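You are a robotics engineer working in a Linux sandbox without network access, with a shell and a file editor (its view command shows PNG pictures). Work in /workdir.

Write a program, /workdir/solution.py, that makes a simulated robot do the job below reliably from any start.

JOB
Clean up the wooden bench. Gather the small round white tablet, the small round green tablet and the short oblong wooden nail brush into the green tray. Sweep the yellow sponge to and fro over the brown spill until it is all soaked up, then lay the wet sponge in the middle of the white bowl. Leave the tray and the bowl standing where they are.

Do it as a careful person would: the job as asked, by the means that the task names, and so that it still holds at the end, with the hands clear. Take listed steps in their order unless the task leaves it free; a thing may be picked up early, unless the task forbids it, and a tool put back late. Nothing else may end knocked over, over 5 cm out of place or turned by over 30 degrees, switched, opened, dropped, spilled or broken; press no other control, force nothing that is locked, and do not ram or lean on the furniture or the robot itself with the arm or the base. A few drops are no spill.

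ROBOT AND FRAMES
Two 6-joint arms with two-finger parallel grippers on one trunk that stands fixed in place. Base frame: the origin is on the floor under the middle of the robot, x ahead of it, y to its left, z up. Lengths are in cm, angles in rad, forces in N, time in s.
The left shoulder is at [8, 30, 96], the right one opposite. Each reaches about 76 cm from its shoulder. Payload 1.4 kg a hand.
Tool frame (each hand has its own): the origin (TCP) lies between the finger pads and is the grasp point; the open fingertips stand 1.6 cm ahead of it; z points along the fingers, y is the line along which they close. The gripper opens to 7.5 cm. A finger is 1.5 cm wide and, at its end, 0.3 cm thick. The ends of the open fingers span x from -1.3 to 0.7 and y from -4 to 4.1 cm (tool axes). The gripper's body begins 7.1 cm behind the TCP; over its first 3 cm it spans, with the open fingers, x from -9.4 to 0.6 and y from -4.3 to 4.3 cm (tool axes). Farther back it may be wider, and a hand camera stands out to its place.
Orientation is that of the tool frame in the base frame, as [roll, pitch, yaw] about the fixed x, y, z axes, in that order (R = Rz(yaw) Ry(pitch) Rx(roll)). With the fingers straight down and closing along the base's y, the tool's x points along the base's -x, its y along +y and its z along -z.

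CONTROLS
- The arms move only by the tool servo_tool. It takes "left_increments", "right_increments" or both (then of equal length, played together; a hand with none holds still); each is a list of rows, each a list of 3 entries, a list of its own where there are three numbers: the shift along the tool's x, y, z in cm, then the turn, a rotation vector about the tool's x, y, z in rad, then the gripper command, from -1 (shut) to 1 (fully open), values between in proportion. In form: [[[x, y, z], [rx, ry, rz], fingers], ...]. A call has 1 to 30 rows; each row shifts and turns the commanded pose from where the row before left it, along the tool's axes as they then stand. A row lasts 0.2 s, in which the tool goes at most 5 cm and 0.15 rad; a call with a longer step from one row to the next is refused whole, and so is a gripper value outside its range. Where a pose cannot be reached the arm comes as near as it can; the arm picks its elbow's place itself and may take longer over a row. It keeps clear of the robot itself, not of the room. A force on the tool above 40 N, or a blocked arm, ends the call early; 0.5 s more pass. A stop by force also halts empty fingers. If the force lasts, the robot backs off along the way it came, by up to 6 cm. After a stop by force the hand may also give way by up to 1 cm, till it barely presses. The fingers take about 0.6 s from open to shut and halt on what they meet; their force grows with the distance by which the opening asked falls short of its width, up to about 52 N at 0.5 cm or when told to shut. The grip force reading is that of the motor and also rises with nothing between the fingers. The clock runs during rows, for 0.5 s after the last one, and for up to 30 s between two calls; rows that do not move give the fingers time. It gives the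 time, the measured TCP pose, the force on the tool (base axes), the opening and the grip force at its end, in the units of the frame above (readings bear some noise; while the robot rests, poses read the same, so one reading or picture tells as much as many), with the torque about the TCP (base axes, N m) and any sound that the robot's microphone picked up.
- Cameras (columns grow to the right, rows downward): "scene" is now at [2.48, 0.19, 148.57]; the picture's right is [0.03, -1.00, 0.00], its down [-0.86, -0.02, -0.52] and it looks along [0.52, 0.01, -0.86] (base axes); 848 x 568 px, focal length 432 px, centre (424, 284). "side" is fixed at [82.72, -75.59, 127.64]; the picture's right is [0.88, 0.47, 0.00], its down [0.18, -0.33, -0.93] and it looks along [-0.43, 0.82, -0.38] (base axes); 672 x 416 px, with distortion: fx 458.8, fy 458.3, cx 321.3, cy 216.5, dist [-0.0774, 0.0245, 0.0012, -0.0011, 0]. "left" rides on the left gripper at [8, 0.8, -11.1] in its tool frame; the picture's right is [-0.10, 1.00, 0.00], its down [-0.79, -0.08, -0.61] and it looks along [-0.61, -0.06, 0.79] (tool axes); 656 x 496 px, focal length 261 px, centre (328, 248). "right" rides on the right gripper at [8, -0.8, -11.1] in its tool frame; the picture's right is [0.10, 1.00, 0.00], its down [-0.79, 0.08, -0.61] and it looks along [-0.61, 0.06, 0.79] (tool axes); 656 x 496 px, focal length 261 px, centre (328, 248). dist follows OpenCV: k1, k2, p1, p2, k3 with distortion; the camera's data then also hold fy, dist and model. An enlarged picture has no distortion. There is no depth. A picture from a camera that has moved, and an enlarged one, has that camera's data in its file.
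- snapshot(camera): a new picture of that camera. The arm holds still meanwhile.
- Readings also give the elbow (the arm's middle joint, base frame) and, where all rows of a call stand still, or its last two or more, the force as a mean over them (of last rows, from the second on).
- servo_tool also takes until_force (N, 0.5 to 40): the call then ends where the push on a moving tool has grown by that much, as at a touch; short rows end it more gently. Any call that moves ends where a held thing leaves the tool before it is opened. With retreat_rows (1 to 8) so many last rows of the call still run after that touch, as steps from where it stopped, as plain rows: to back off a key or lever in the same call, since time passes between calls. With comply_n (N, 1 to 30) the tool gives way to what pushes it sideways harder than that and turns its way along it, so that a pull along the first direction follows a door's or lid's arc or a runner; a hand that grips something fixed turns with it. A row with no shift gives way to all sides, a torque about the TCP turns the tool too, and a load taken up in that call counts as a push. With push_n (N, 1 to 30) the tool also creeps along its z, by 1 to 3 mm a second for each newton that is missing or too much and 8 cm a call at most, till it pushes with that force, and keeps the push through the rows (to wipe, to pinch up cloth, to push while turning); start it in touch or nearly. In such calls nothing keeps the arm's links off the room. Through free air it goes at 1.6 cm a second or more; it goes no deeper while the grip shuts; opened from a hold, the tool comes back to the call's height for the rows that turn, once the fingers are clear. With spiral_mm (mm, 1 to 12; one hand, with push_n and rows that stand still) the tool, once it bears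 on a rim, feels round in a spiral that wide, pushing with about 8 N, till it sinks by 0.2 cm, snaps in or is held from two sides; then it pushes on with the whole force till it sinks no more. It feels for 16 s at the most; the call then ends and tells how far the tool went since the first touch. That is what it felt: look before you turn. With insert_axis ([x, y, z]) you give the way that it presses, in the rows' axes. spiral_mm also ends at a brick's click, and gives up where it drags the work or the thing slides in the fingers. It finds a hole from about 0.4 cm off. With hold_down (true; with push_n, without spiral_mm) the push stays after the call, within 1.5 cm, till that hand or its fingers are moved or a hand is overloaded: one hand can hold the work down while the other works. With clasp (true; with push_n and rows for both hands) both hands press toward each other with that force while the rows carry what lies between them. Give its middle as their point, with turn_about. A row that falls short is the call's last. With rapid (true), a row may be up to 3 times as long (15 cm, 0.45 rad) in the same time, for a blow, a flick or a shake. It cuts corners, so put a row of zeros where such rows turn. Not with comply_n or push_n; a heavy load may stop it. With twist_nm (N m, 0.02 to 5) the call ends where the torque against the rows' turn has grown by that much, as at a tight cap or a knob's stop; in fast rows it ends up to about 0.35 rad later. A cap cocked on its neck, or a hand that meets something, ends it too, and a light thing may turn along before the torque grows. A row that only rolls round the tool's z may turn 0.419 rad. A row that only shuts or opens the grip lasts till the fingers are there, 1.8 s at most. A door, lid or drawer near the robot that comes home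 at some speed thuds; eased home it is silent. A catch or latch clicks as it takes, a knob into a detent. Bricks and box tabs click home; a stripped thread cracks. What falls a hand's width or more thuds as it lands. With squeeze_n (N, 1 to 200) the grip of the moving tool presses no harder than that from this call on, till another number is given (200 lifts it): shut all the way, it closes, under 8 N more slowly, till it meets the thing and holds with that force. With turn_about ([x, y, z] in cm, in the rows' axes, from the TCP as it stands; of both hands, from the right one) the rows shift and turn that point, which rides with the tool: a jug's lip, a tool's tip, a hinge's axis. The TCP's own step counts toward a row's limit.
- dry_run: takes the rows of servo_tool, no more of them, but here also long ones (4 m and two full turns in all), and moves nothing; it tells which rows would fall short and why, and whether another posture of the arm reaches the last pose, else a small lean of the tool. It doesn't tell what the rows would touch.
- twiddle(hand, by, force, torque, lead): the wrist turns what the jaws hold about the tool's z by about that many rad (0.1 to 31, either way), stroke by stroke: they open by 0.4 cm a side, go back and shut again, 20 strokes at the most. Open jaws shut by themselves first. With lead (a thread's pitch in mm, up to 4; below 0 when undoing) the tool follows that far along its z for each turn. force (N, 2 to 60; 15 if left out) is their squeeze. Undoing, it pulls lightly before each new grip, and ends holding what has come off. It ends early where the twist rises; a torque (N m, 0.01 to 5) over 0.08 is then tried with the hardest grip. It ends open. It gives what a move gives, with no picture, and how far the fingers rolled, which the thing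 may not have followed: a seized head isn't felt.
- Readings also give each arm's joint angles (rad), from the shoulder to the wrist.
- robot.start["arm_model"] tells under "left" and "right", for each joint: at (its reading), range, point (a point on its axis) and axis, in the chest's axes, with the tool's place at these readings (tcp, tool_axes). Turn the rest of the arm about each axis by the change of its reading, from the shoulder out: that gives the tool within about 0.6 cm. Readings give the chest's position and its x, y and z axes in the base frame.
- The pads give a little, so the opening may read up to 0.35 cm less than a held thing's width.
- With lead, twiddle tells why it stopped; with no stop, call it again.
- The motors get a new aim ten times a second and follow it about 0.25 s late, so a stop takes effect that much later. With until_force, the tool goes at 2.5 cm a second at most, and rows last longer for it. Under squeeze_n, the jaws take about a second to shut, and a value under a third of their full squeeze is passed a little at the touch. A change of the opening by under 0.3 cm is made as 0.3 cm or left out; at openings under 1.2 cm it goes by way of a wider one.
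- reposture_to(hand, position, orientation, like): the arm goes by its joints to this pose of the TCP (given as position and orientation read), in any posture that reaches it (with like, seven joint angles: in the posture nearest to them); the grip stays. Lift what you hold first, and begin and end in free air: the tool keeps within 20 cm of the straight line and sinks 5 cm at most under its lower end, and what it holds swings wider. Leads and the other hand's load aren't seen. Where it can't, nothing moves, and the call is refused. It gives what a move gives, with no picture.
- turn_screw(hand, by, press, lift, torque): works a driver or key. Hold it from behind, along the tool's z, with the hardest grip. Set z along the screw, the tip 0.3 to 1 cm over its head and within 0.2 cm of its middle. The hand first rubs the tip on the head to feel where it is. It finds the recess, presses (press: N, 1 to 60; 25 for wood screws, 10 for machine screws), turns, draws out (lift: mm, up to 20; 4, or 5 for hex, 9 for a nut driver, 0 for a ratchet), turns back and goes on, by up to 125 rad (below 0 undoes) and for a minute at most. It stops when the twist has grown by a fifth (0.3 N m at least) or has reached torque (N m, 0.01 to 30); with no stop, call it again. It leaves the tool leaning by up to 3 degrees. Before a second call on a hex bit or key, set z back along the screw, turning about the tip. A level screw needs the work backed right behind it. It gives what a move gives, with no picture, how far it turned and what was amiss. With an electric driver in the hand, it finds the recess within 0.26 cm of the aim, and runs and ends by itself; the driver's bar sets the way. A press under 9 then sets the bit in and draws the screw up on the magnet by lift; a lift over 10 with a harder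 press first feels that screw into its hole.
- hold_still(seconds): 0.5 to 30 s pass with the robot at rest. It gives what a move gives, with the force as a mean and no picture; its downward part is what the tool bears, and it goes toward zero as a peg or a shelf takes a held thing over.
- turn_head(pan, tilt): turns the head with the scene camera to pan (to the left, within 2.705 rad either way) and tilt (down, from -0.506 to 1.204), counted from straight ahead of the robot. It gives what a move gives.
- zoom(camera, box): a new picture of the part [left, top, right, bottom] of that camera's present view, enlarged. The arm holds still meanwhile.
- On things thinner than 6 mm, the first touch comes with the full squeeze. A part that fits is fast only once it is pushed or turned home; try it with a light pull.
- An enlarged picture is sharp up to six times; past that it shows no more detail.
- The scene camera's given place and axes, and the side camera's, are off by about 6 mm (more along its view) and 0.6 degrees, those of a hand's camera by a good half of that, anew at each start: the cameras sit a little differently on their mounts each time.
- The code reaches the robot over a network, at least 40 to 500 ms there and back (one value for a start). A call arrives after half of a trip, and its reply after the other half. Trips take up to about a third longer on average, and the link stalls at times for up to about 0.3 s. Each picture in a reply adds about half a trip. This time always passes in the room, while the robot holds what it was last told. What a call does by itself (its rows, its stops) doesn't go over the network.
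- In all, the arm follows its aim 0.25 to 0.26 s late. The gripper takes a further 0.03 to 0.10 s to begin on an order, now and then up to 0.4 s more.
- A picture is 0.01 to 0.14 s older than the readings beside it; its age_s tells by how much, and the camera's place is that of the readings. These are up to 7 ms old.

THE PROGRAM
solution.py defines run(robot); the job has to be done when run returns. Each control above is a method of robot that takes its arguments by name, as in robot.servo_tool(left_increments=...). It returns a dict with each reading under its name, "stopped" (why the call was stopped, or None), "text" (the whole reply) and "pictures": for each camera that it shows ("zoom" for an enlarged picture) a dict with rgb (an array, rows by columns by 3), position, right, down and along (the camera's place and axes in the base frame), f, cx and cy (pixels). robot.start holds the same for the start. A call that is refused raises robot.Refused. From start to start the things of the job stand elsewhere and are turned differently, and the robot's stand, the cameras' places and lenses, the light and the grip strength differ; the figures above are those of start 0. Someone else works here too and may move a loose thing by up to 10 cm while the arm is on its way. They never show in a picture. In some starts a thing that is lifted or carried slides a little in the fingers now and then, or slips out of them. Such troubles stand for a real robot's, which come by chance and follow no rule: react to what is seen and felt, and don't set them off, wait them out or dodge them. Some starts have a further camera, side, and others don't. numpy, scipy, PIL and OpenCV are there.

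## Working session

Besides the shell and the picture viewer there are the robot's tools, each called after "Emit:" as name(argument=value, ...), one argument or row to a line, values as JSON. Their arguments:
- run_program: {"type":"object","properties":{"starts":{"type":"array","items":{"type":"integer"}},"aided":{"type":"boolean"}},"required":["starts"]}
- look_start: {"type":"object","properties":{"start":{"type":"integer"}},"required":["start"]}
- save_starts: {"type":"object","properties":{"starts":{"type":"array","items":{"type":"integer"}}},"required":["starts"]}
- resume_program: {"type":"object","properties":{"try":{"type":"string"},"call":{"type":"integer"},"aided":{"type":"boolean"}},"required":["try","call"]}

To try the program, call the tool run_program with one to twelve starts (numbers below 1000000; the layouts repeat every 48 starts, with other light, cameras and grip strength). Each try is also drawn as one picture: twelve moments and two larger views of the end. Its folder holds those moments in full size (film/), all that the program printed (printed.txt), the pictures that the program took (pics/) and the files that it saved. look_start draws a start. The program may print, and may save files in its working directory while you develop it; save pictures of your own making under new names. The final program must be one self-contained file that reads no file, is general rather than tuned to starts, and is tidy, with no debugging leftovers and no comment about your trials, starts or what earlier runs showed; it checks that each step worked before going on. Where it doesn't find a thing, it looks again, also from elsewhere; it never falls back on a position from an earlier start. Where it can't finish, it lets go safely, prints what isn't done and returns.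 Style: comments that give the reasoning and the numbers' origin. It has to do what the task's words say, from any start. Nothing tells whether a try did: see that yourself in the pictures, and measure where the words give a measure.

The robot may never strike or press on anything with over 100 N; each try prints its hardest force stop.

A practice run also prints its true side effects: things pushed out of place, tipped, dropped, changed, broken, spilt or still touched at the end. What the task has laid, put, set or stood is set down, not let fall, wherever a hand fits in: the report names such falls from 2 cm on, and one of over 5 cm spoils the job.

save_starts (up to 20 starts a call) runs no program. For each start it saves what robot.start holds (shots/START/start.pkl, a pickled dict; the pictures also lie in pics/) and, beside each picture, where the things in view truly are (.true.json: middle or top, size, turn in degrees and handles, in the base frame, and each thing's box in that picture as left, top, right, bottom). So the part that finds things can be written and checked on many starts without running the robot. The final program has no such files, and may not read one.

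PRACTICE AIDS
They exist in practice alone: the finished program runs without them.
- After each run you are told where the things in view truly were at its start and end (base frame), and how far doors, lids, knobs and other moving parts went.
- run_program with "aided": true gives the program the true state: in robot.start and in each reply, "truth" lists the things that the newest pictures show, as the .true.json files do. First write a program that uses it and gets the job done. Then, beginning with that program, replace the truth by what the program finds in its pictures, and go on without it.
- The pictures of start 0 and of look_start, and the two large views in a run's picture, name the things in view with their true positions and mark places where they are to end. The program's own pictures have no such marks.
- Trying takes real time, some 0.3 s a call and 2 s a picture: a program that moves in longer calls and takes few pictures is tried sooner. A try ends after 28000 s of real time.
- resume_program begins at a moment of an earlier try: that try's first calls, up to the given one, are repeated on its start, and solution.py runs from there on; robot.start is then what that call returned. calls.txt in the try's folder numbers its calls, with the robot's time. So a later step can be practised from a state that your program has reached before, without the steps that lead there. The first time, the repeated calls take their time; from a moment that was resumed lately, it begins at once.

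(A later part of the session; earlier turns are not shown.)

```bash
cd /workdir && cat src/a_head.py src/b_vision.py
```

```text
"""Clean up the bench: tablets and nail brush into the tray, wipe the spill, sponge into the bowl.

The head camera finds the things to about a centimetre. The arms' readings are
off by millimetres and several degrees, so each grasp is aimed with the hand's
own camera, close up and relative to the fingertips. Heights are settled by
touch. Lengths are in cm, in the base frame unless said otherwise.
"""
from contextlib import suppress
from dataclasses import dataclass, replace

import cv2
import numpy as np
from scipy import ndimage
from scipy.spatial.transform import Rotation

BENCH_Z = 86.0                  # height of the bench top
FULL_OPENING = 7.5
PINCH = np.array([0.0, 0.0, 1.0])   # tool frame: between the pads, 0.6 short of the fingertips
UP = np.array([0.0, 0.0, 1.0])

WHITE, GREEN, BRUSH = "white tablet", "green tablet", "nail brush"
SPONGE, SPILL, TRAY, BOWL = "sponge", "spill", "tray", "bowl"
LITTER = (WHITE, GREEN, BRUSH)


class Trouble(Exception):
    """A step did not work out; the caller clears the hand, looks again and retries."""


def turn_z(degrees):
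    """Rotation matrices about the vertical."""
    return Rotation.from_rotvec(np.multiply.outer(np.radians(degrees), UP)).as_matrix()


def grid(*axes):
    """All combinations of the given values, one per row."""
    return np.stack(np.meshgrid(*axes, indexing="ij"), -1).reshape(-1, len(axes))


def apart(a, b):
    """Distance between places, seen from above."""
    return np.linalg.norm((a - b)[..., :2], axis=-1)


def ramp(x, zero, one):
    """0 at `zero`, 1 at `one`, linear between and clipped beyond."""
    return np.clip((x - zero) / (one - zero), 0.0, 1.0)


# ---------------------------------------------------------------- the things

def rounded_hull(length, width, corner, layers):
    """Points on a body with a rounded rectangular plan; a layer is (height, inset)."""
    angle = np.radians(np.arange(5, 360, 10))
    ring = np.c_[np.cos(angle), np.sin(angle)]
    core = np.sign(ring) * [length / 2 - corner, width / 2 - corner]
    return np.vstack([np.c_[core + ring * (corner - inset), np.full(len(ring), height)]
                      for height, inset in layers])


@dataclass(frozen=True)
class Shape:
    size: tuple         # length, width, height
    corner: float       # corner radius in plan
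    layers: tuple       # profile of the part that has the thing's colour

    @property
    def round(self):
        return self.size[0] == self.size[1]

    @property
    def hull(self):
        return rounded_hull(self.size[0], self.size[1], self.corner, self.layers)


# The things' measures. White blooms by half a millimetre in the pictures, the brush's wooden
# back starts above its bristles, and of the bowl only the rim is white from outside.
SHAPES = {
    TRAY: Shape((26.0, 20.0, 6.0), 1.5, ((0.0, 0.8), (0.7, 0.2), (6.0, 0.1))),
    BOWL: Shape((14.0, 14.0, 4.6), 7.0, ((4.0, 0.1), (4.6, 0.0))),
    WHITE: Shape((3.0, 3.0, 1.2), 1.5, ((0.0, 0.05), (0.1, -0.05), (1.1, -0.05), (1.2, 0.05))),
    GREEN: Shape((3.0, 3.0, 1.2), 1.5, ((0.0, 0.1), (0.1, 0.0), (1.1, 0.0), (1.2, 0.1))),
    BRUSH: Shape((9.5, 3.6, 3.4), 1.1, ((1.5, 0.3), (1.9, 0.0), (2.9, 0.0), (3.4, 0.4))),
    SPONGE: Shape((9.5, 6.0, 3.4), 0.6, ((0.0, 0.4), (0.4, 0.0), (3.0, 0.0), (3.4, 0.4))),
}
# How high a thing lies in each container; the sponge's corners rest on the bowl's slope.
FLOOR = {TRAY: 0.4, BOWL: 1.1}


@dataclass(frozen=True)
class Thing:
    kind: str
    foot: np.ndarray    # middle of its underside
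    yaw: float = 0.0    # of its long side, degrees
    match: float = 1.0  # how well its outline agreed with the picture, 0 to 1

    @property
    def shape(self):
        return SHAPES[self.kind]

    def hull(self):
        return self.foot + self.shape.hull @ turn_z(self.yaw).T

    def local(self, points):
        return (points - self.foot) @ turn_z(self.yaw)

    def beyond(self, points):
        """How far points lie outside the thing's plan (negative inside)."""
        size, corner = self.shape.size, self.shape.corner
        q = np.abs(self.local(points)[..., :2]) - (np.array(size[:2]) / 2 - corner)
        return np.linalg.norm(np.maximum(q, 0), axis=-1) + np.minimum(q.max(-1), 0) - corner

    def distance(self, points):
        """From points to the thing; of the tray only the walls count."""
        aside = self.beyond(points)
        if self.kind == TRAY:
            aside = np.abs(aside + FLOOR[TRAY] / 2) - FLOOR[TRAY] / 2      # walls as thick as the floor
        above = points[..., 2] - self.foot[2] - self.shape.size[2]
        return (np.hypot(np.maximum(aside, 0), np.maximum(above, 0))
                + np.minimum(np.maximum(aside, above), 0))

    def covers(self, other):
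        """Whether the other thing's middle lies within this one's rim."""
        return bool(self.beyond(other.foot) < -0.5)


# -------------------------------------------------------------------- seeing

# Tints are (log R/G, log G/B) less the bench's own in the same picture, which
# takes out both shading and the camera's colour cast. Each entry gives the tint and
# the distance to the nearest other tint that is likely to lie next to it.
TINTS = {
    WHITE: ((-0.18, -0.27), 0.32),
    BOWL: ((-0.19, -0.30), 0.34),
    GREEN: ((-0.42, -0.03), 0.36),
    TRAY: ((-0.70, 0.17), 0.55),
    SPONGE: ((-0.04, 0.50), 0.50),
}
WOOD = np.array([0.21, 0.30])               # the bench's usual tint
WORK_AREA = np.array([[26.0, -66.0], [80.0, 66.0]])     # what the hands can reach, and a little more
# The edge strength all round that a sighting needs. Chance outlines score up to 0.6 for a
# small white disc and under 0.4 for the larger shapes; the brush and the bowl contrast least.
NEEDED = {WHITE: 0.7, GREEN: 0.65, BRUSH: 0.5, SPONGE: 0.5, TRAY: 0.45, BOWL: 0.42}


def sample(image, pixels):
    """Values at a two-dimensional array of pixels; NaN beyond the picture."""
    pixels = np.clip(pixels, -9, 1e4).astype(np.float32)
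    return cv2.remap(image.astype(np.float32), pixels, None, cv2.INTER_LINEAR, borderValue=np.nan)


class View:
    """A picture together with its camera."""

    def __init__(self, picture, on_hand=False):
        self.place = np.array(picture["position"], float)
        self.axes = np.array([picture[name] for name in ("right", "down", "along")], float)
        self.f, self.centre = picture["f"], np.array([picture["cx"], picture["cy"]]) - 0.5
        self.on_hand = on_hand
        rgb = np.log(cv2.GaussianBlur(np.float32(picture["rgb"]), (0, 0), 0.8) + 4)
        colour = np.dstack([rgb[..., 0] - rgb[..., 1], rgb[..., 1] - rgb[..., 2], rgb.mean(-1)])
        # The bench is the commonest wood-like colour; close in on it from the usual tint.
        pixels = colour[::4, ::4].reshape(-1, 3)
        bench = np.r_[WOOD, np.median(pixels[:, 2])]
        for spread in (0.15, 0.1, 0.06, 0.04):
            alike = (np.abs(pixels[:, :2] - bench[:2]).max(1) < spread) & (pixels[:, 2] > 4)
            if alike.sum() > 200:
                bench = np.median(pixels[alike], 0)
        self.red, self.yellow, self.light = np.moveaxis(colour - bench, -1, 0)
        self.hidden = np.zeros(self.red.shape, np.uint8)

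    def project(self, points):
        seen = (points - self.place) @ self.axes.T
        return self.centre + self.f * seen[..., :2] / np.maximum(seen[..., 2:], 0.01)

    def hide(self, hull):
        """Mark what lies behind a convex body as unseen."""
        corners = cv2.convexHull(np.int32(np.clip(self.project(hull), -5000, 5000)))
        cv2.fillConvexPoly(self.hidden, corners, 1)
        cv2.polylines(self.hidden, [corners], True, 1, 5)

    def tinted(self, tint, rival):
        return ramp(np.hypot(self.red - tint[0], self.yellow - tint[1]), 0.75 * rival, 0.25 * rival)

    def tray_pixels(self):
        """The tray's silhouette with all that lies in it: the hull of the largest green patch."""
        patches, _ = cv2.findContours(np.uint8(self.tinted(*TINTS[TRAY]) > 0.7), cv2.RETR_EXTERNAL,
                                      cv2.CHAIN_APPROX_SIMPLE)
        mask = np.zeros_like(self.hidden)
        if patches:
            cv2.fillConvexPoly(mask, cv2.convexHull(max(patches, key=cv2.contourArea)), 1)
        return cv2.erode(mask, np.ones((5, 5), np.uint8))

    def likeness(self, kind):
        """How much each pixel looks like that kind of thing, 0 to 1; NaN where hidden."""
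        if kind == BRUSH:
            # Wood on wood: a shade warmer than the bench, which shadow also warms a little.
            warmth = self.red + 0.5 * self.yellow + 0.04 * self.light
            like = ramp(warmth, 0.02, 0.075) * ramp(warmth, 0.26, 0.18) * ramp(self.red, -0.02, 0.015)
            like = np.where(self.tray_pixels(), self.tinted((0.02, 0.12), 0.45), like)
        elif kind == SPILL:
            # Even a drop is redder by 0.2; the damp mark that wiping leaves, by only 0.05.
            like = ramp(self.red, 0.08, 0.18) * ramp(self.yellow, 0.05, 0.15) * ramp(self.light, 0, -0.3)
        else:
            like = self.tinted(*TINTS[kind])
        if kind == WHITE:       # the black fingers and the grey floor have the same tint, but are darker
            like = like * ramp(self.light, -1.0, -0.6)
        if kind == BOWL:        # likewise; and what lies in the bowl belongs to its silhouette
            like = np.maximum(like * ramp(self.light, -0.6, 0.3), 0.7 * self.tinted(*TINTS[SPONGE]))
        return np.where(self.hidden, np.nan, like)

    def from_above(self, image, area, height, pitch):
        """Resample onto a level grid over an area: the grid's points, and the values there."""
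        xs, ys = (np.arange(low, high, pitch) for low, high in area.T)
        points = grid(xs, ys, [height]).reshape(len(xs), len(ys), 3)
        return points, sample(image, self.project(points))

    def outline(self, hull, count=72):
        """Points of a convex body, evenly spaced on its silhouette, and the outward pixel normals."""
        pixels = self.project(hull)
        order = cv2.convexHull(np.float32(pixels), returnPoints=False)[:, 0]
        order = np.r_[order, order[0]]
        along = np.r_[0, np.cumsum(np.linalg.norm(np.diff(pixels[order], axis=0), axis=1))]
        at = np.linspace(0, along[-1], count, endpoint=False)
        points = np.stack([np.interp(at, along, values) for values in hull[order].T], -1)
        tangents = self.project(np.roll(points, -1, 0)) - self.project(np.roll(points, 1, 0))
        return points, tangents[:, ::-1] * [1, -1] / (np.linalg.norm(tangents, axis=1)[:, None] + 1e-9)

    def align(self, hulls, likeness, slack, bands):
        """Shift and turn rigid bodies until their outlines lie on the edges in a likeness map.

        Each round looks across the outline, within a narrower band (cm), for the
        step from like to unlike, and solves for the pose by weighted least
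        squares. Returns shift and turn (six numbers) and the edge strength found.
        """
        middle, pose = np.vstack(hulls).mean(0), np.zeros(6)
        for band in bands:
            turn = Rotation.from_rotvec(pose[3:]).as_matrix()
            moved = [middle + pose[:3] + (hull - middle) @ turn.T for hull in hulls]
            points, normals = map(np.vstack, zip(*map(self.outline, moved)))
            pixels, depth = self.project(points), (points - self.place) @ self.axes[2]
            if depth.min() < 2:
                return pose, 0.0
            reach = max(band * self.f / depth.mean(), 1.5)
            blur = max(reach / 3, 1.5)
            across = np.arange(-reach - 2 * blur, reach + 2 * blur, blur / 4)
            profile = sample(likeness, pixels[:, None] + across[:, None] * normals[:, None])
            # A Gaussian's slope, four samples wide, answers a full step with 1 / (4 sqrt(2 pi)).
            step = -10 * ndimage.gaussian_filter1d(profile, 4, axis=1, order=1, mode="nearest", truncate=2.5)
            step, across = step[:, np.abs(across) <= reach], across[np.abs(across) <= reach]
            seen = ~np.isnan(step[:, len(across) // 2])
            step = np.nan_to_num(step).clip(0, 1)
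            peaks = (step * (1 - 0.3 * (across / reach) ** 2)) ** 8 + 1e-12
            best = across[peaks.argmax(1)]
            peaks *= np.abs(across - best[:, None]) < blur
            miss, strength = peaks @ across / peaks.sum(1), step.max(1) * seen
            # Pixels of outward travel for each cm of shift and each radian of turn.
            aside = ((pixels - self.centre) * normals).sum(1)
            gain = np.c_[self.f * normals, -aside] @ self.axes / depth[:, None]
            gain = np.c_[gain, np.cross(points - middle - pose[:3], gain)]
            change = np.zeros(6)
            for _ in range(4):
                # Neighbours share their errors, so a point counts as good to only two blurs.
                weight = (strength / (2 * blur)) ** 2 / (1 + ((miss - gain @ change) / blur) ** 2)
                change = np.linalg.solve((gain.T * weight) @ gain + np.diag(slack**-2.0),
                                         (gain.T * weight) @ miss - pose / slack**2)
            pose = pose + change
        return pose, strength.sum() / max(seen.sum(), 0.5 * len(seen))

    def fit(self, guess, likeness=None):
        """The thing as this picture shows it, starting from a guess within a centimetre or two.

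        To a hand's camera the bench is tilted and raised as the arm's readings are
        off, and that is the frame to aim in. To the head's, it is where it should be.
        """
        likeness = self.likeness(guess.kind) if likeness is None else likeness
        tilt = 0.06 if self.on_hand else 0.01
        pose, match = self.align([guess.hull()], likeness, np.array([5, 5, 1, tilt, tilt, 0.5]),
                                 (1.2, 1.0, 0.7, 0.5, 0.3, 0.2, 0.15))
        foot = guess.foot + pose[:3]
        if not self.on_hand:
            sight = foot + guess.shape.size[2] / 2 * UP - self.place
            foot = foot - sight * pose[2] / sight[2]
        return Thing(guess.kind, foot, guess.yaw + np.degrees(pose[5]), match)

    def find(self, kind, near=None, within=14.0):
        """The best match for a kind of thing, anywhere or near an earlier sighting; None if poor.

        Candidates are the places where, seen from above, the thing's plan is
        filled with its colour and a border around the plan is not.
        """
        shape, likeness, pitch = SHAPES[kind], self.likeness(kind), 0.3
        border, floor = 0.3 * shape.size[1], BENCH_Z if near is None else near.foot[2]
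        half = np.hypot(*shape.size[:2]) / 2 + border
        area = WORK_AREA if near is None else near.foot[:2] + np.outer([-1, 1], [within + half] * 2)
        height = np.mean([shape.layers[0][0], shape.size[2], shape.size[2]])
        points, plan = self.from_above(likeness, area, floor + height, pitch)
        span = np.arange(-int(half / pitch), int(half / pitch) + 1) * pitch
        layers = np.dstack([np.nan_to_num(plan), ~np.isnan(plan)])

        def mean(region):
            total, seen = np.moveaxis(cv2.filter2D(layers, -1, region / region.sum()), -1, 0)
            return total / np.maximum(seen, 0.4)

        yaws, scores = [0] if shape.round else np.arange(0, 180, 15), []
        for yaw in yaws:
            beyond = Thing(kind, np.zeros(3), yaw).beyond(grid(span, span, [0])).reshape(len(span), -1)
            scores.append(mean(beyond < 0) - mean((beyond > 0.2) & (beyond < 0.2 + border)))
        score, turned = np.max(scores, 0), np.argmax(scores, 0)
        if near is not None:
            score[apart(points, near.foot) > within] = 0
        peaks = np.argwhere((score > 0.15) & (score == ndimage.maximum_filter(score, 9)))
        guesses = [Thing(kind, points[i, j] - height * UP, yaws[turned[i, j]])
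                   for i, j in sorted(peaks, key=lambda peak: -score[tuple(peak)])[:5]]
        fits = [self.fit(guess, likeness) for guess in guesses + ([near] if near else [])]
        return max((fit for fit in fits if fit.match > NEEDED[kind]), key=lambda fit: fit.match, default=None)

    def puddles(self, area):
        """The patches of liquid in an area, largest first, each as its points on a 2 mm grid."""
        points, wet = self.from_above(self.likeness(SPILL), area, BENCH_Z, 0.2)
        labels, count = ndimage.label(ndimage.binary_opening(wet > 0.5, np.ones((2, 2))))
        return sorted((points[labels == label + 1] for label in range(count)), key=len, reverse=True)

    def bare_spots(self, room):
        """Places, 2 cm apart, with that much bare and dry bench top all round."""
        points, bare = self.from_above(self.tinted((0, 0), 0.25), WORK_AREA, BENCH_Z, 0.5)
        clear = 0.5 * ndimage.distance_transform_edt(np.pad(bare > 0.5, 1))[1:-1, 1:-1]
        return points[::4, ::4][clear[::4, ::4] > room]


class HandCamera:
    """A hand's camera, with the error of its mount read off the fingertips in its own pictures."""

    # A finger's corners in the tool frame, y counted outward from its pad: the end, then the rest.
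    END = np.array([(0.65, 0, 1.55), (0.65, 0.25, 1.55), (-0.7, 0, 1.5), (0.65, 0.7, -1.4), (-1.6, 0, 0)])
    FINGER = np.vstack([END, [(0.65, 2.3, -5.4), (0.65, 2.3, -7), (-5, 0, -4.5), (-5, 2, -8)]])
    BODY = grid([0.65, -9], [-4.3, 4.3], [-6.5, -11]) - PINCH

    def __init__(self, picture, point, axes, opening):
        view = View(picture)
        self.offset, self.turn = (view.place - point) @ axes, view.axes @ axes
        self.error, self.match = np.zeros(3), 0.35      # the clearest fit so far; a poorer one is chance
        self.view(picture, opening, True)

    def view(self, picture, opening, empty):
        """The view with the hand masked out; an empty hand also refines the calibration."""
        view = View(picture, on_hand=True)
        axes = view.axes.T @ self.turn
        point = view.place - axes @ self.offset

        def both(corners):
            return [point + ((corners + [0, opening / 2, 0]) * [1, side, 1] - PINCH) @ axes.T
                    for side in (-1, 1)]

        if empty:
            around = cv2.GaussianBlur(ndimage.maximum_filter(view.light, 17), (0, 0), 5)
            darkness, slack = -2 * np.exp(view.light - around), np.array([1.0] * 3 + [1e-3] * 3)
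            # The tips are thin, so the fit is begun from several places within the mount's error.
            for start in grid([-0.4, 0, 0.4], [-0.6, 0, 0.6]) @ view.axes[:2]:
                pose, match = view.align([end + start for end in both(self.END)], darkness, slack,
                                         (0.5, 0.5, 0.4, 0.3, 0.2, 0.15))
                if match > self.match:
                    self.match, self.error = match, (start + pose[:3]) @ axes
        view.place = view.place - axes @ self.error
        for hull in both(self.FINGER) + [point + self.BODY @ axes.T]:
            view.hide(hull)
        return view
```

```bash
cd /workdir && cat src/c_arm.py src/d_plan.py
```

```text
# ------------------------------------------------------------------ the arms

CLEAR_Z = BENCH_Z + 9.0         # pinch height at which an empty hand clears the 6 cm tray


def attitude(heading, lean, cant=0.0):
    """Tool axes from angles in degrees.

    At (0, 0, 0) the fingers point down, close along y, and the camera is on the
    robot's side. `heading` turns that about the vertical, `lean` swings the
    fingertips away from the camera's side, `cant` tilts the line of closing.
    """
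    angles = np.stack(np.broadcast_arrays(heading, np.negative(lean), cant), -1)
    return Rotation.from_euler("ZYX", angles, degrees=True).as_matrix() @ np.diag([-1.0, 1.0, -1.0])


def angles_of(axes):
    """The heading, lean and cant of tool axes."""
    return Rotation.from_matrix(axes @ np.diag([-1.0, 1.0, -1.0])).as_euler("ZYX", degrees=True) * [1, -1, 1]


class Kinematics:
    """Closed-form model of one arm, for the pinch point, built from the robot's own arm model.

    The arm is a base yaw, three parallel pitch joints, and a swing and a roll
    whose axes meet in a wrist point that lies in the arm's plane.
    """

    def __init__(self, model, chest):
        real = [i for i, axis in enumerate(model["axis"]) if np.linalg.norm(axis) > 0.5]
        self.at = np.array(model["at"])[real]
        self.limits = np.array(model["range"])[real]
        self.points = p = np.array(model["point"])[real] + chest
        axes = np.array(model["axis"])[real]
        self.axes = axes / np.linalg.norm(axes, axis=1, keepdims=True)
        self.tool = Rotation.from_matrix(np.array(model["tool_axes"]).T).as_matrix()
        self.pinch = np.array(model["tcp"]) + chest + self.tool @ PINCH
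        wrist = p[5] + self.axes[5] * ((p[4] - p[5]) @ self.axes[5])
        self.wrist = self.tool.T @ (wrist - self.pinch)
        self.base = p[0, :2]
        self.shoulder = np.linalg.norm(p[1, :2] - self.base)
        self.links = [np.linalg.norm(v) for v in (p[2] - p[1], p[3] - p[2], wrist - p[3])]
        # Each joint's sense and zero follow from nudging it in the forward model.
        rest = self._geometric(self.pinch, self.tool)[0]
        nudged = self._geometric(*self.forward(self.at + 0.05 * np.eye(6)))[0]
        self.sense = np.sign(np.diag(nudged) - rest)
        self.zero = self.at - self.sense * rest

    def forward(self, joints):
        """Poses for rows of joint angles."""
        turn, shift = np.eye(3), np.zeros(3)
        for point, axis, angle in zip(self.points, self.axes, (joints - self.at).T):
            step = Rotation.from_rotvec(np.outer(angle, axis)).as_matrix()
            shift = shift + (turn @ (point - step @ point)[..., None])[..., 0]
            turn = turn @ step
        return turn @ self.pinch + shift, turn @ self.tool

    def _geometric(self, point, axes):
        upper, fore, hand = self.links
        wrist = point + axes @ self.wrist
        dx, dy = wrist[..., 0] - self.base[0], wrist[..., 1] - self.base[1]
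        yaw = np.arctan2(dy, dx)
        c, s = np.cos(yaw), np.sin(yaw)
        x, z = axes[..., 0], axes[..., 2]
        pitch = np.arctan2(c * z[..., 0] + s * z[..., 1], -z[..., 2])
        swing = np.arcsin(np.clip(c * z[..., 1] - s * z[..., 0], -1, 1))
        unrolled = np.stack([-c * np.cos(pitch), -s * np.cos(pitch), -np.sin(pitch)], -1)
        roll = np.arctan2((np.cross(unrolled, x) * z).sum(-1), (unrolled * x).sum(-1))
        out = np.hypot(dx, dy) - self.shoulder - hand * np.sin(pitch)
        up = wrist[..., 2] - self.points[1, 2] + hand * np.cos(pitch)
        span = np.hypot(out, up)
        bend = np.arccos(np.clip((span**2 - upper**2 - fore**2) / (2 * upper * fore), -1, 1))
        rise = np.arctan2(up, out) + np.arctan2(fore * np.sin(bend), upper + fore * np.cos(bend))
        angles = [yaw, rise, bend, pitch - rise + bend - np.pi / 2, swing, roll]
        return np.stack(angles, -1), upper + fore - span

    def inverse(self, point, axes):
        return self.zero + self.sense * self._geometric(point, axes)[0]

    def margin(self, point, axes):
        """Reach to spare in cm; a joint's room counts 15 cm a radian, the hand's length."""
        angles, slack = self._geometric(point, axes)
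        joints = self.zero + self.sense * angles
        room = np.minimum(joints - self.limits[:, 0], self.limits[:, 1] - joints).min(-1)
        return np.minimum(slack, 15 * room)

    def bearing(self, point):
        """Direction from the arm's base to points, degrees."""
        return np.degrees(np.arctan2(point[..., 1] - self.base[1], point[..., 0] - self.base[0]))

    def eased(self, point, axes):
        """The axes, leaned outward as little as it takes to reach the point.

        The reach shrinks with height, and leaning the hand makes up for it.
        """
        across = turn_z(self.bearing(point + axes @ self.wrist)) @ [0.0, -1.0, 0.0]
        extra = np.radians(np.arange(0, 40, 0.5))
        options = Rotation.from_rotvec(np.outer(extra, across)).as_matrix() @ axes
        return options[np.argmax(np.minimum(self.margin(point, options), 0.35) - 0.01 * extra)]


def hand_spheres(opening):
    """The hand as spheres (x, y, z, radius) about the pinch point, from the gripper's measures."""
    spheres = [(8.7, 0, -12, 1.7), (4.5, 0, -12, 1.0),              # camera and its stalk
               (-4.4, 0, -9, 4.5), (-4.4, 0, -14, 3.3), (-8.3, 0, -18, 4.0)]    # body and wrist
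    for side in (-1, 1):
        spheres += [(x, side * (opening / 2 + y), z, radius) for x, y, z, radius in (
            (-0.1, 0.1, 1.0, 0.5), (-0.8, 0.3, -1.3, 1.0), (-0.6, 0.6, -3.8, 1.2),
            (-3.3, 0.6, -3.8, 1.4), (-0.8, 1.0, -6.5, 1.5), (-7.0, 1.0, -6.5, 2.2))]
    spheres = np.array(spheres, float)
    return spheres[:, :3] - PINCH, spheres[:, 3]


def crowding(points, axes, opening, obstacles):
    """By how much the hand, at these poses, lacks the room it should have (0: it has it).

    A part needs 0.7 cm plus a tenth of its distance from the fingertips, since
    the hand's true attitude is off by up to 6 degrees.
    """
    centres, radii = hand_spheres(opening)
    lever = np.linalg.norm(centres[:, [0, 2]], axis=1)
    placed = points[:, None] + centres @ axes.transpose(0, 2, 1)
    room = np.where(lever > 6, placed[..., 2] - BENCH_Z, np.inf)    # the fingers may touch down
    for thing in obstacles:
        room = np.minimum(room, thing.distance(placed))
    return np.maximum(0.7 + 0.1 * lever + radii - room, 0).max(1)


class Arm:
    """One arm. It keeps the commanded pose (`aim`) apart from the measured one.

    Joint friction lets the hand trail its aim by a centimetre or more, against
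    the last direction of travel, and a centimetre of aim beyond a contact
    presses with only about 5 N.
    """

    def __init__(self, robot, side):
        self.robot, self.side = robot, side
        self.outward = 1 if side == "left" else -1
        self.model = Kinematics(robot.start["arm_model"][side], np.array(robot.start["chest position"]))
        self._read(robot.start)
        self.aim, self.aim_axes = self.point, self.axes
        self.grip = 1.0
        self.camera = HandCamera(robot.start["pictures"][side], self.point, self.axes, self.opening)

    def _read(self, reply):
        self.axes = Rotation.from_euler("xyz", reply[self.side + "_orientation"]).as_matrix()
        self.point = np.array(reply[self.side + "_position"]) + self.axes @ PINCH
        self.opening = reply[self.side + "_gripper_width"]

    @property
    def lag(self):
        return self.point - self.aim

    def look(self, empty=True):
        picture = self.robot.snapshot(camera=self.side)["pictures"][self.side]
        return self.camera.view(picture, self.opening, empty)

    def _play(self, points, axes, **options):
        """Send one row per pose. A call that ends early leaves the aim where the hand is."""
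        for first in range(0, len(points), 30):
            rows = []
            for point, turned in zip(points[first:first + 30], axes[first:first + 30]):
                shift = (point - turned @ PINCH) - (self.aim - self.aim_axes @ PINCH)
                turn = Rotation.from_matrix(self.aim_axes.T @ turned).as_rotvec()
                rows.append([(self.aim_axes.T @ shift).tolist(), turn.tolist(), self.grip])
                self.aim, self.aim_axes = point, turned
            reply = self.robot.servo_tool(**{self.side + "_increments": rows}, **options)
            self._read(reply)
            if reply["stopped"] or np.linalg.norm(self.lag) > 5:
                self.aim, self.aim_axes = self.point, self.axes
                raise Trouble(f"the {self.side} arm stopped short ({reply['stopped']})")

    def follow(self, points, axes, step=3.0):
        """Move along a finely sampled path at up to `step` cm a row, starting and ending gently."""
        points, axes = np.vstack([self.aim, points]), np.concatenate([[self.aim_axes], axes])
        turns = Rotation.from_matrix(axes[:-1].transpose(0, 2, 1) @ axes[1:]).as_rotvec()
        shifts = np.diff(points, axis=0)
        # A row may turn 0.15 rad; 0.13 leaves room for rounding.
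        effort = np.maximum(np.linalg.norm(shifts, axis=1) / step, np.linalg.norm(turns, axis=1) / 0.13)
        along = np.r_[0, np.cumsum(effort + 1e-9)]
        count = int(np.ceil(along[-1])) + 1
        pace = np.r_[0.5, np.ones(count - 2), 0.5]
        at = np.interp(np.cumsum(pace) / pace.sum() * along[-1], along, np.arange(len(along)))
        index = np.minimum(at.astype(int), len(shifts) - 1)
        part = (at - index)[:, None]
        self._play(points[index] + part * shifts[index],
                   axes[index] @ Rotation.from_rotvec(part * turns[index]).as_matrix())

    def slide(self, point, axes=None, step=2.5):
        """Move the aim in a straight line, leaning only as far as the reach demands."""
        axes = self.aim_axes if axes is None else axes
        part = np.linspace(0, 1, 9)[1:, None]
        points = self.aim + part * (point - self.aim)
        turn = Rotation.from_matrix(self.aim_axes.T @ axes).as_rotvec()
        turned = self.aim_axes @ Rotation.from_rotvec(part * turn).as_matrix()
        self.follow(points, np.array([self.model.eased(*pose) for pose in zip(points, turned)]), step)

    def settle(self, point, axes=None, within=0.2, step=2.0):
        """Bring the measured pinch point to a place, by aiming off against the lag.

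        Coming from above it stops a little high rather than low, as a reversal
        would first have to cross the joints' dead band.
        """
        self.slide(np.r_[point[:2] - 0.5 * self.lag[:2], point[2]], axes, step)
        for _ in range(4):
            miss = point - self.point
            if np.linalg.norm(miss[:2]) < within and abs(miss[2]) < 2 * within:
                return
            if abs(miss[2]) < within:
                miss[2] = 0
            self.slide(self.aim + miss, axes, step)

    def rise(self, height, axes=None):
        """Go straight up until the hand really is that high."""
        for _ in range(2):
            if self.point[2] < height - 0.3:
                ahead = max(-self.lag[2], 0.8)      # going up, the hand trails at least this much
                self.slide(np.r_[self.aim[:2], height + ahead], axes)

    def travel(self, point, axes, floor):
        """Swing to a pose by the joints, which is always in reach, with the hand above `floor`."""
        start = self.model.inverse(self.aim, self.aim_axes)
        end = self.model.inverse(point, self.model.eased(point, axes))
        part = np.linspace(0, 1, 41)[:, None]
        centres, radii = hand_spheres(self.opening)
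        for hump in np.arange(0, 0.4, 0.02):        # raise the shoulder mid-way where the path sags
            joints = start + part * (end - start)
            joints[:, 1] += self.model.sense[1] * hump * np.sin(np.pi * part[:, 0])
            points, turned = self.model.forward(joints)
            lowest = (points[:, 2:] + turned[:, 2] @ centres.T - radii).min(1)
            if lowest.min() > min(floor, lowest[0], lowest[-1]) - 0.2:
                break
        self.follow(points[1:], turned[1:], step=3.5)

    def touch_down(self, height, axes=None, deeper=1.6):
        """Lower until something holds the hand up, expected with the pinch point at `height`.

        The force reading is mostly joint friction, so contact is told by the
        hand falling further behind its aim than it did in free air.
        """
        free = max(self.lag[2], 0.0)
        for target in np.arange(height - 0.6, height - deeper - 0.7, -0.5):
            self.slide(np.r_[self.aim[:2], target - free], axes, step=0.8)
            pressed = self.lag[2] - free
            if pressed > 0.55:
                self.slide(self.aim + (pressed - 0.1) * UP, axes)     # rest on it, don't press
                return True
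        return False

    def set_grip(self, opening, rows=4, **options):
        self.grip = float(np.clip(2 * opening / FULL_OPENING - 1, -1, 1))
        self._play([self.aim] * rows, [self.aim_axes] * rows, **options)

    def park(self):
        """Beside the robot, clear of the bench and out of the head camera's view of it."""
        place = np.array([18.0, 52.0 * self.outward, CLEAR_Z + 2])
        if apart(self.aim, place) > 1:
            self.rise(CLEAR_Z)
            self.travel(place, attitude(60 * self.outward, 0), CLEAR_Z)


# ------------------------------------------------------------------ planning

@dataclass(frozen=True)
class Hold:
    """How a kind of thing is gripped."""
    height: float       # of the pinch point over the thing's foot
    opening: float      # of the fingers on the way down: the thing's width and room to aim
    squeeze: float      # N
    widths: tuple       # openings that mean it is held; the pads give, the sponge squashes


TABLET_HOLD = Hold(0.8, 5.4, 20, (2.3, 3.5))
HOLDS = {
    WHITE: TABLET_HOLD,
    GREEN: TABLET_HOLD,
    BRUSH: Hold(1.9, 6.0, 25, (2.6, 4.4)),
    SPONGE: Hold(1.8, FULL_OPENING, 12, (1.5, 6.3)),
}


@dataclass(frozen=True)
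class Plan:
    point: np.ndarray
    angles: np.ndarray      # heading, lean, cant
    cost: float
    crowding: float

    @property
    def axes(self):
        return attitude(*self.angles)


def best_pose(arm, points, angles, cost, opening, obstacles):
    """The cheapest of the candidate poses once reach and room are counted, or None."""
    axes = attitude(*angles.T)
    # The aim lies up to a centimetre under the hand and the approach comes from above.
    margin = np.minimum(arm.model.margin(points - UP, axes), arm.model.margin(points + UP, axes))
    fits = np.flatnonzero(margin > 0.45)
    if not len(fits):
        return None
    points, angles, axes = points[fits], angles[fits], axes[fits]
    lack = crowding(points, axes, opening, obstacles)
    roll = arm.model.inverse(points, axes)[:, 5]
    cost = cost[fits] + 4 * lack + 0.6 * np.maximum(1.5 - margin[fits], 0) + 0.1 * roll**2
    best = np.argmin(cost)
    return Plan(points[best], angles[best], cost[best], lack[best])


def plan_grasp(arm, thing, obstacles, failed, least_lean=None):
    """Choose the attitude for gripping a thing across its width, as upright as the reach allows.

    Attitudes that have `failed` cost extra, so that a retry comes in another way.
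    """
    hold = HOLDS[thing.kind]
    headings = np.arange(-180, 180, 5) if thing.shape.round else [thing.yaw, thing.yaw + 180]
    angles = grid(headings, np.arange(-35, 53, 2.5), np.arange(-15, 16, 2.5))
    cost = (angles[:, 1] / 30) ** 2 + (angles[:, 2] / 7) ** 2
    if least_lean is not None:
        cost += (np.maximum(least_lean - angles[:, 1], 0) / 4) ** 2
    for plan in filter(None, failed):
        cost += 0.5 * ramp(np.linalg.norm((angles - plan.angles + 180) % 360 - 180, axis=1), 20, 0)
    points = np.tile(thing.foot + hold.height * UP, (len(angles), 1))
    return best_pose(arm, points, angles, cost, hold.opening, obstacles)


def plan_put(arm, kind, grasp, spots, spot_cost, obstacles):
    """Choose one of the spots (places for the thing's foot) and an attitude for setting it down.

    The lean of the grasp is kept where there is room, so the thing lands flat.
    """
    shape, hold = SHAPES[kind], HOLDS[kind]
    options = grid(np.arange(len(spots)), np.arange(-180, 180, 15), np.arange(-20, 46, 5))
    spot = options[:, 0].astype(int)
    angles = np.c_[options[:, 1:], np.full(len(options), grasp.angles[2])]
    # Off its level, the thing's lower end touches first and the rest drops that far.
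    drop = shape.size[0] / 2 * np.abs(np.sin(np.radians(angles[:, 1] - grasp.angles[1])))
    cost = spot_cost[spot] + 2 * drop**2 + (angles[:, 1] / 40) ** 2
    # The thing itself, as discs along its length, wants 2 cm of free floor around it.
    half = (shape.size[0] - shape.size[1]) / 2 * turn_z(angles[:, 0])[..., 0]
    discs = spots[spot] + np.multiply.outer([-1, 0, 1], half)
    for thing in obstacles:
        gap = thing.distance(discs).min(0) - shape.size[1] / 2
        cost = cost + 3 * np.maximum(2.0 - gap, 0)
    points = spots[spot] + (hold.height + drop)[:, None] * UP
    return best_pose(arm, points, angles, cost, shape.size[1] + 1.5, obstacles)


def tray_spots(tray, kind, eye):
    """Places on the tray's floor, and what each costs.

    The tablets go toward its ends and the brush to the middle, where possible
    not behind the near wall as seen from the `eye`, so that they can be checked.
    """
    local = grid(np.arange(-7.5, 8, 1.5), np.arange(-4.5, 5, 1.5), [FLOOR[TRAY]])
    along = np.abs(local[:, 0]) - (0 if kind == BRUSH else 6.5)
    spots = tray.foot + local @ turn_z(tray.yaw).T
    at_rim = spots + (eye - spots) * (tray.shape.size[2] - 1) / (eye[2] - BENCH_Z)
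    return spots, (along**2 + local[:, 1] ** 2) / 30 + 0.5 * np.maximum(tray.beyond(at_rim) + 2.5, 0)


def wipe_strokes(wet, yaw):
    """Places for the sponge's middle that take it to and fro over these points, in lanes.

    It sweeps across its width, the way the fingers hold it best. Lanes and strokes
    overshoot the wet points by about 3 cm: the errors of camera and arm, and the lag.
    """
    turn = turn_z(yaw)
    low, high = (wet @ turn).min(0), (wet @ turn).max(0)
    middle = (low + high) / 2
    aside = max((high - low)[0] / 2 + 3 - SHAPES[SPONGE].size[0] / 2, 1.0)
    ends = [min(low[1] - 0.5, middle[1] - 3), max(high[1] + 1.0, middle[1] + 3)]
    return np.array([[middle[0] + lane * aside, end, BENCH_Z]
                     for lane in (0, 1, -1, 0) for end in 2 * ends + ends[:1]]) @ turn.T


def wiping_lean(arm, wet, yaw):
    """The least lean with which the arm reaches all its strokes, with a centimetre to spare."""
    strokes = wipe_strokes(wet, yaw) + HOLDS[SPONGE].height * UP
    leans = np.arange(0, 46, 2.5)
    return next((lean for lean in leans if arm.model.margin(strokes, attitude(yaw, lean)).min() > 1), leans[-1])
```

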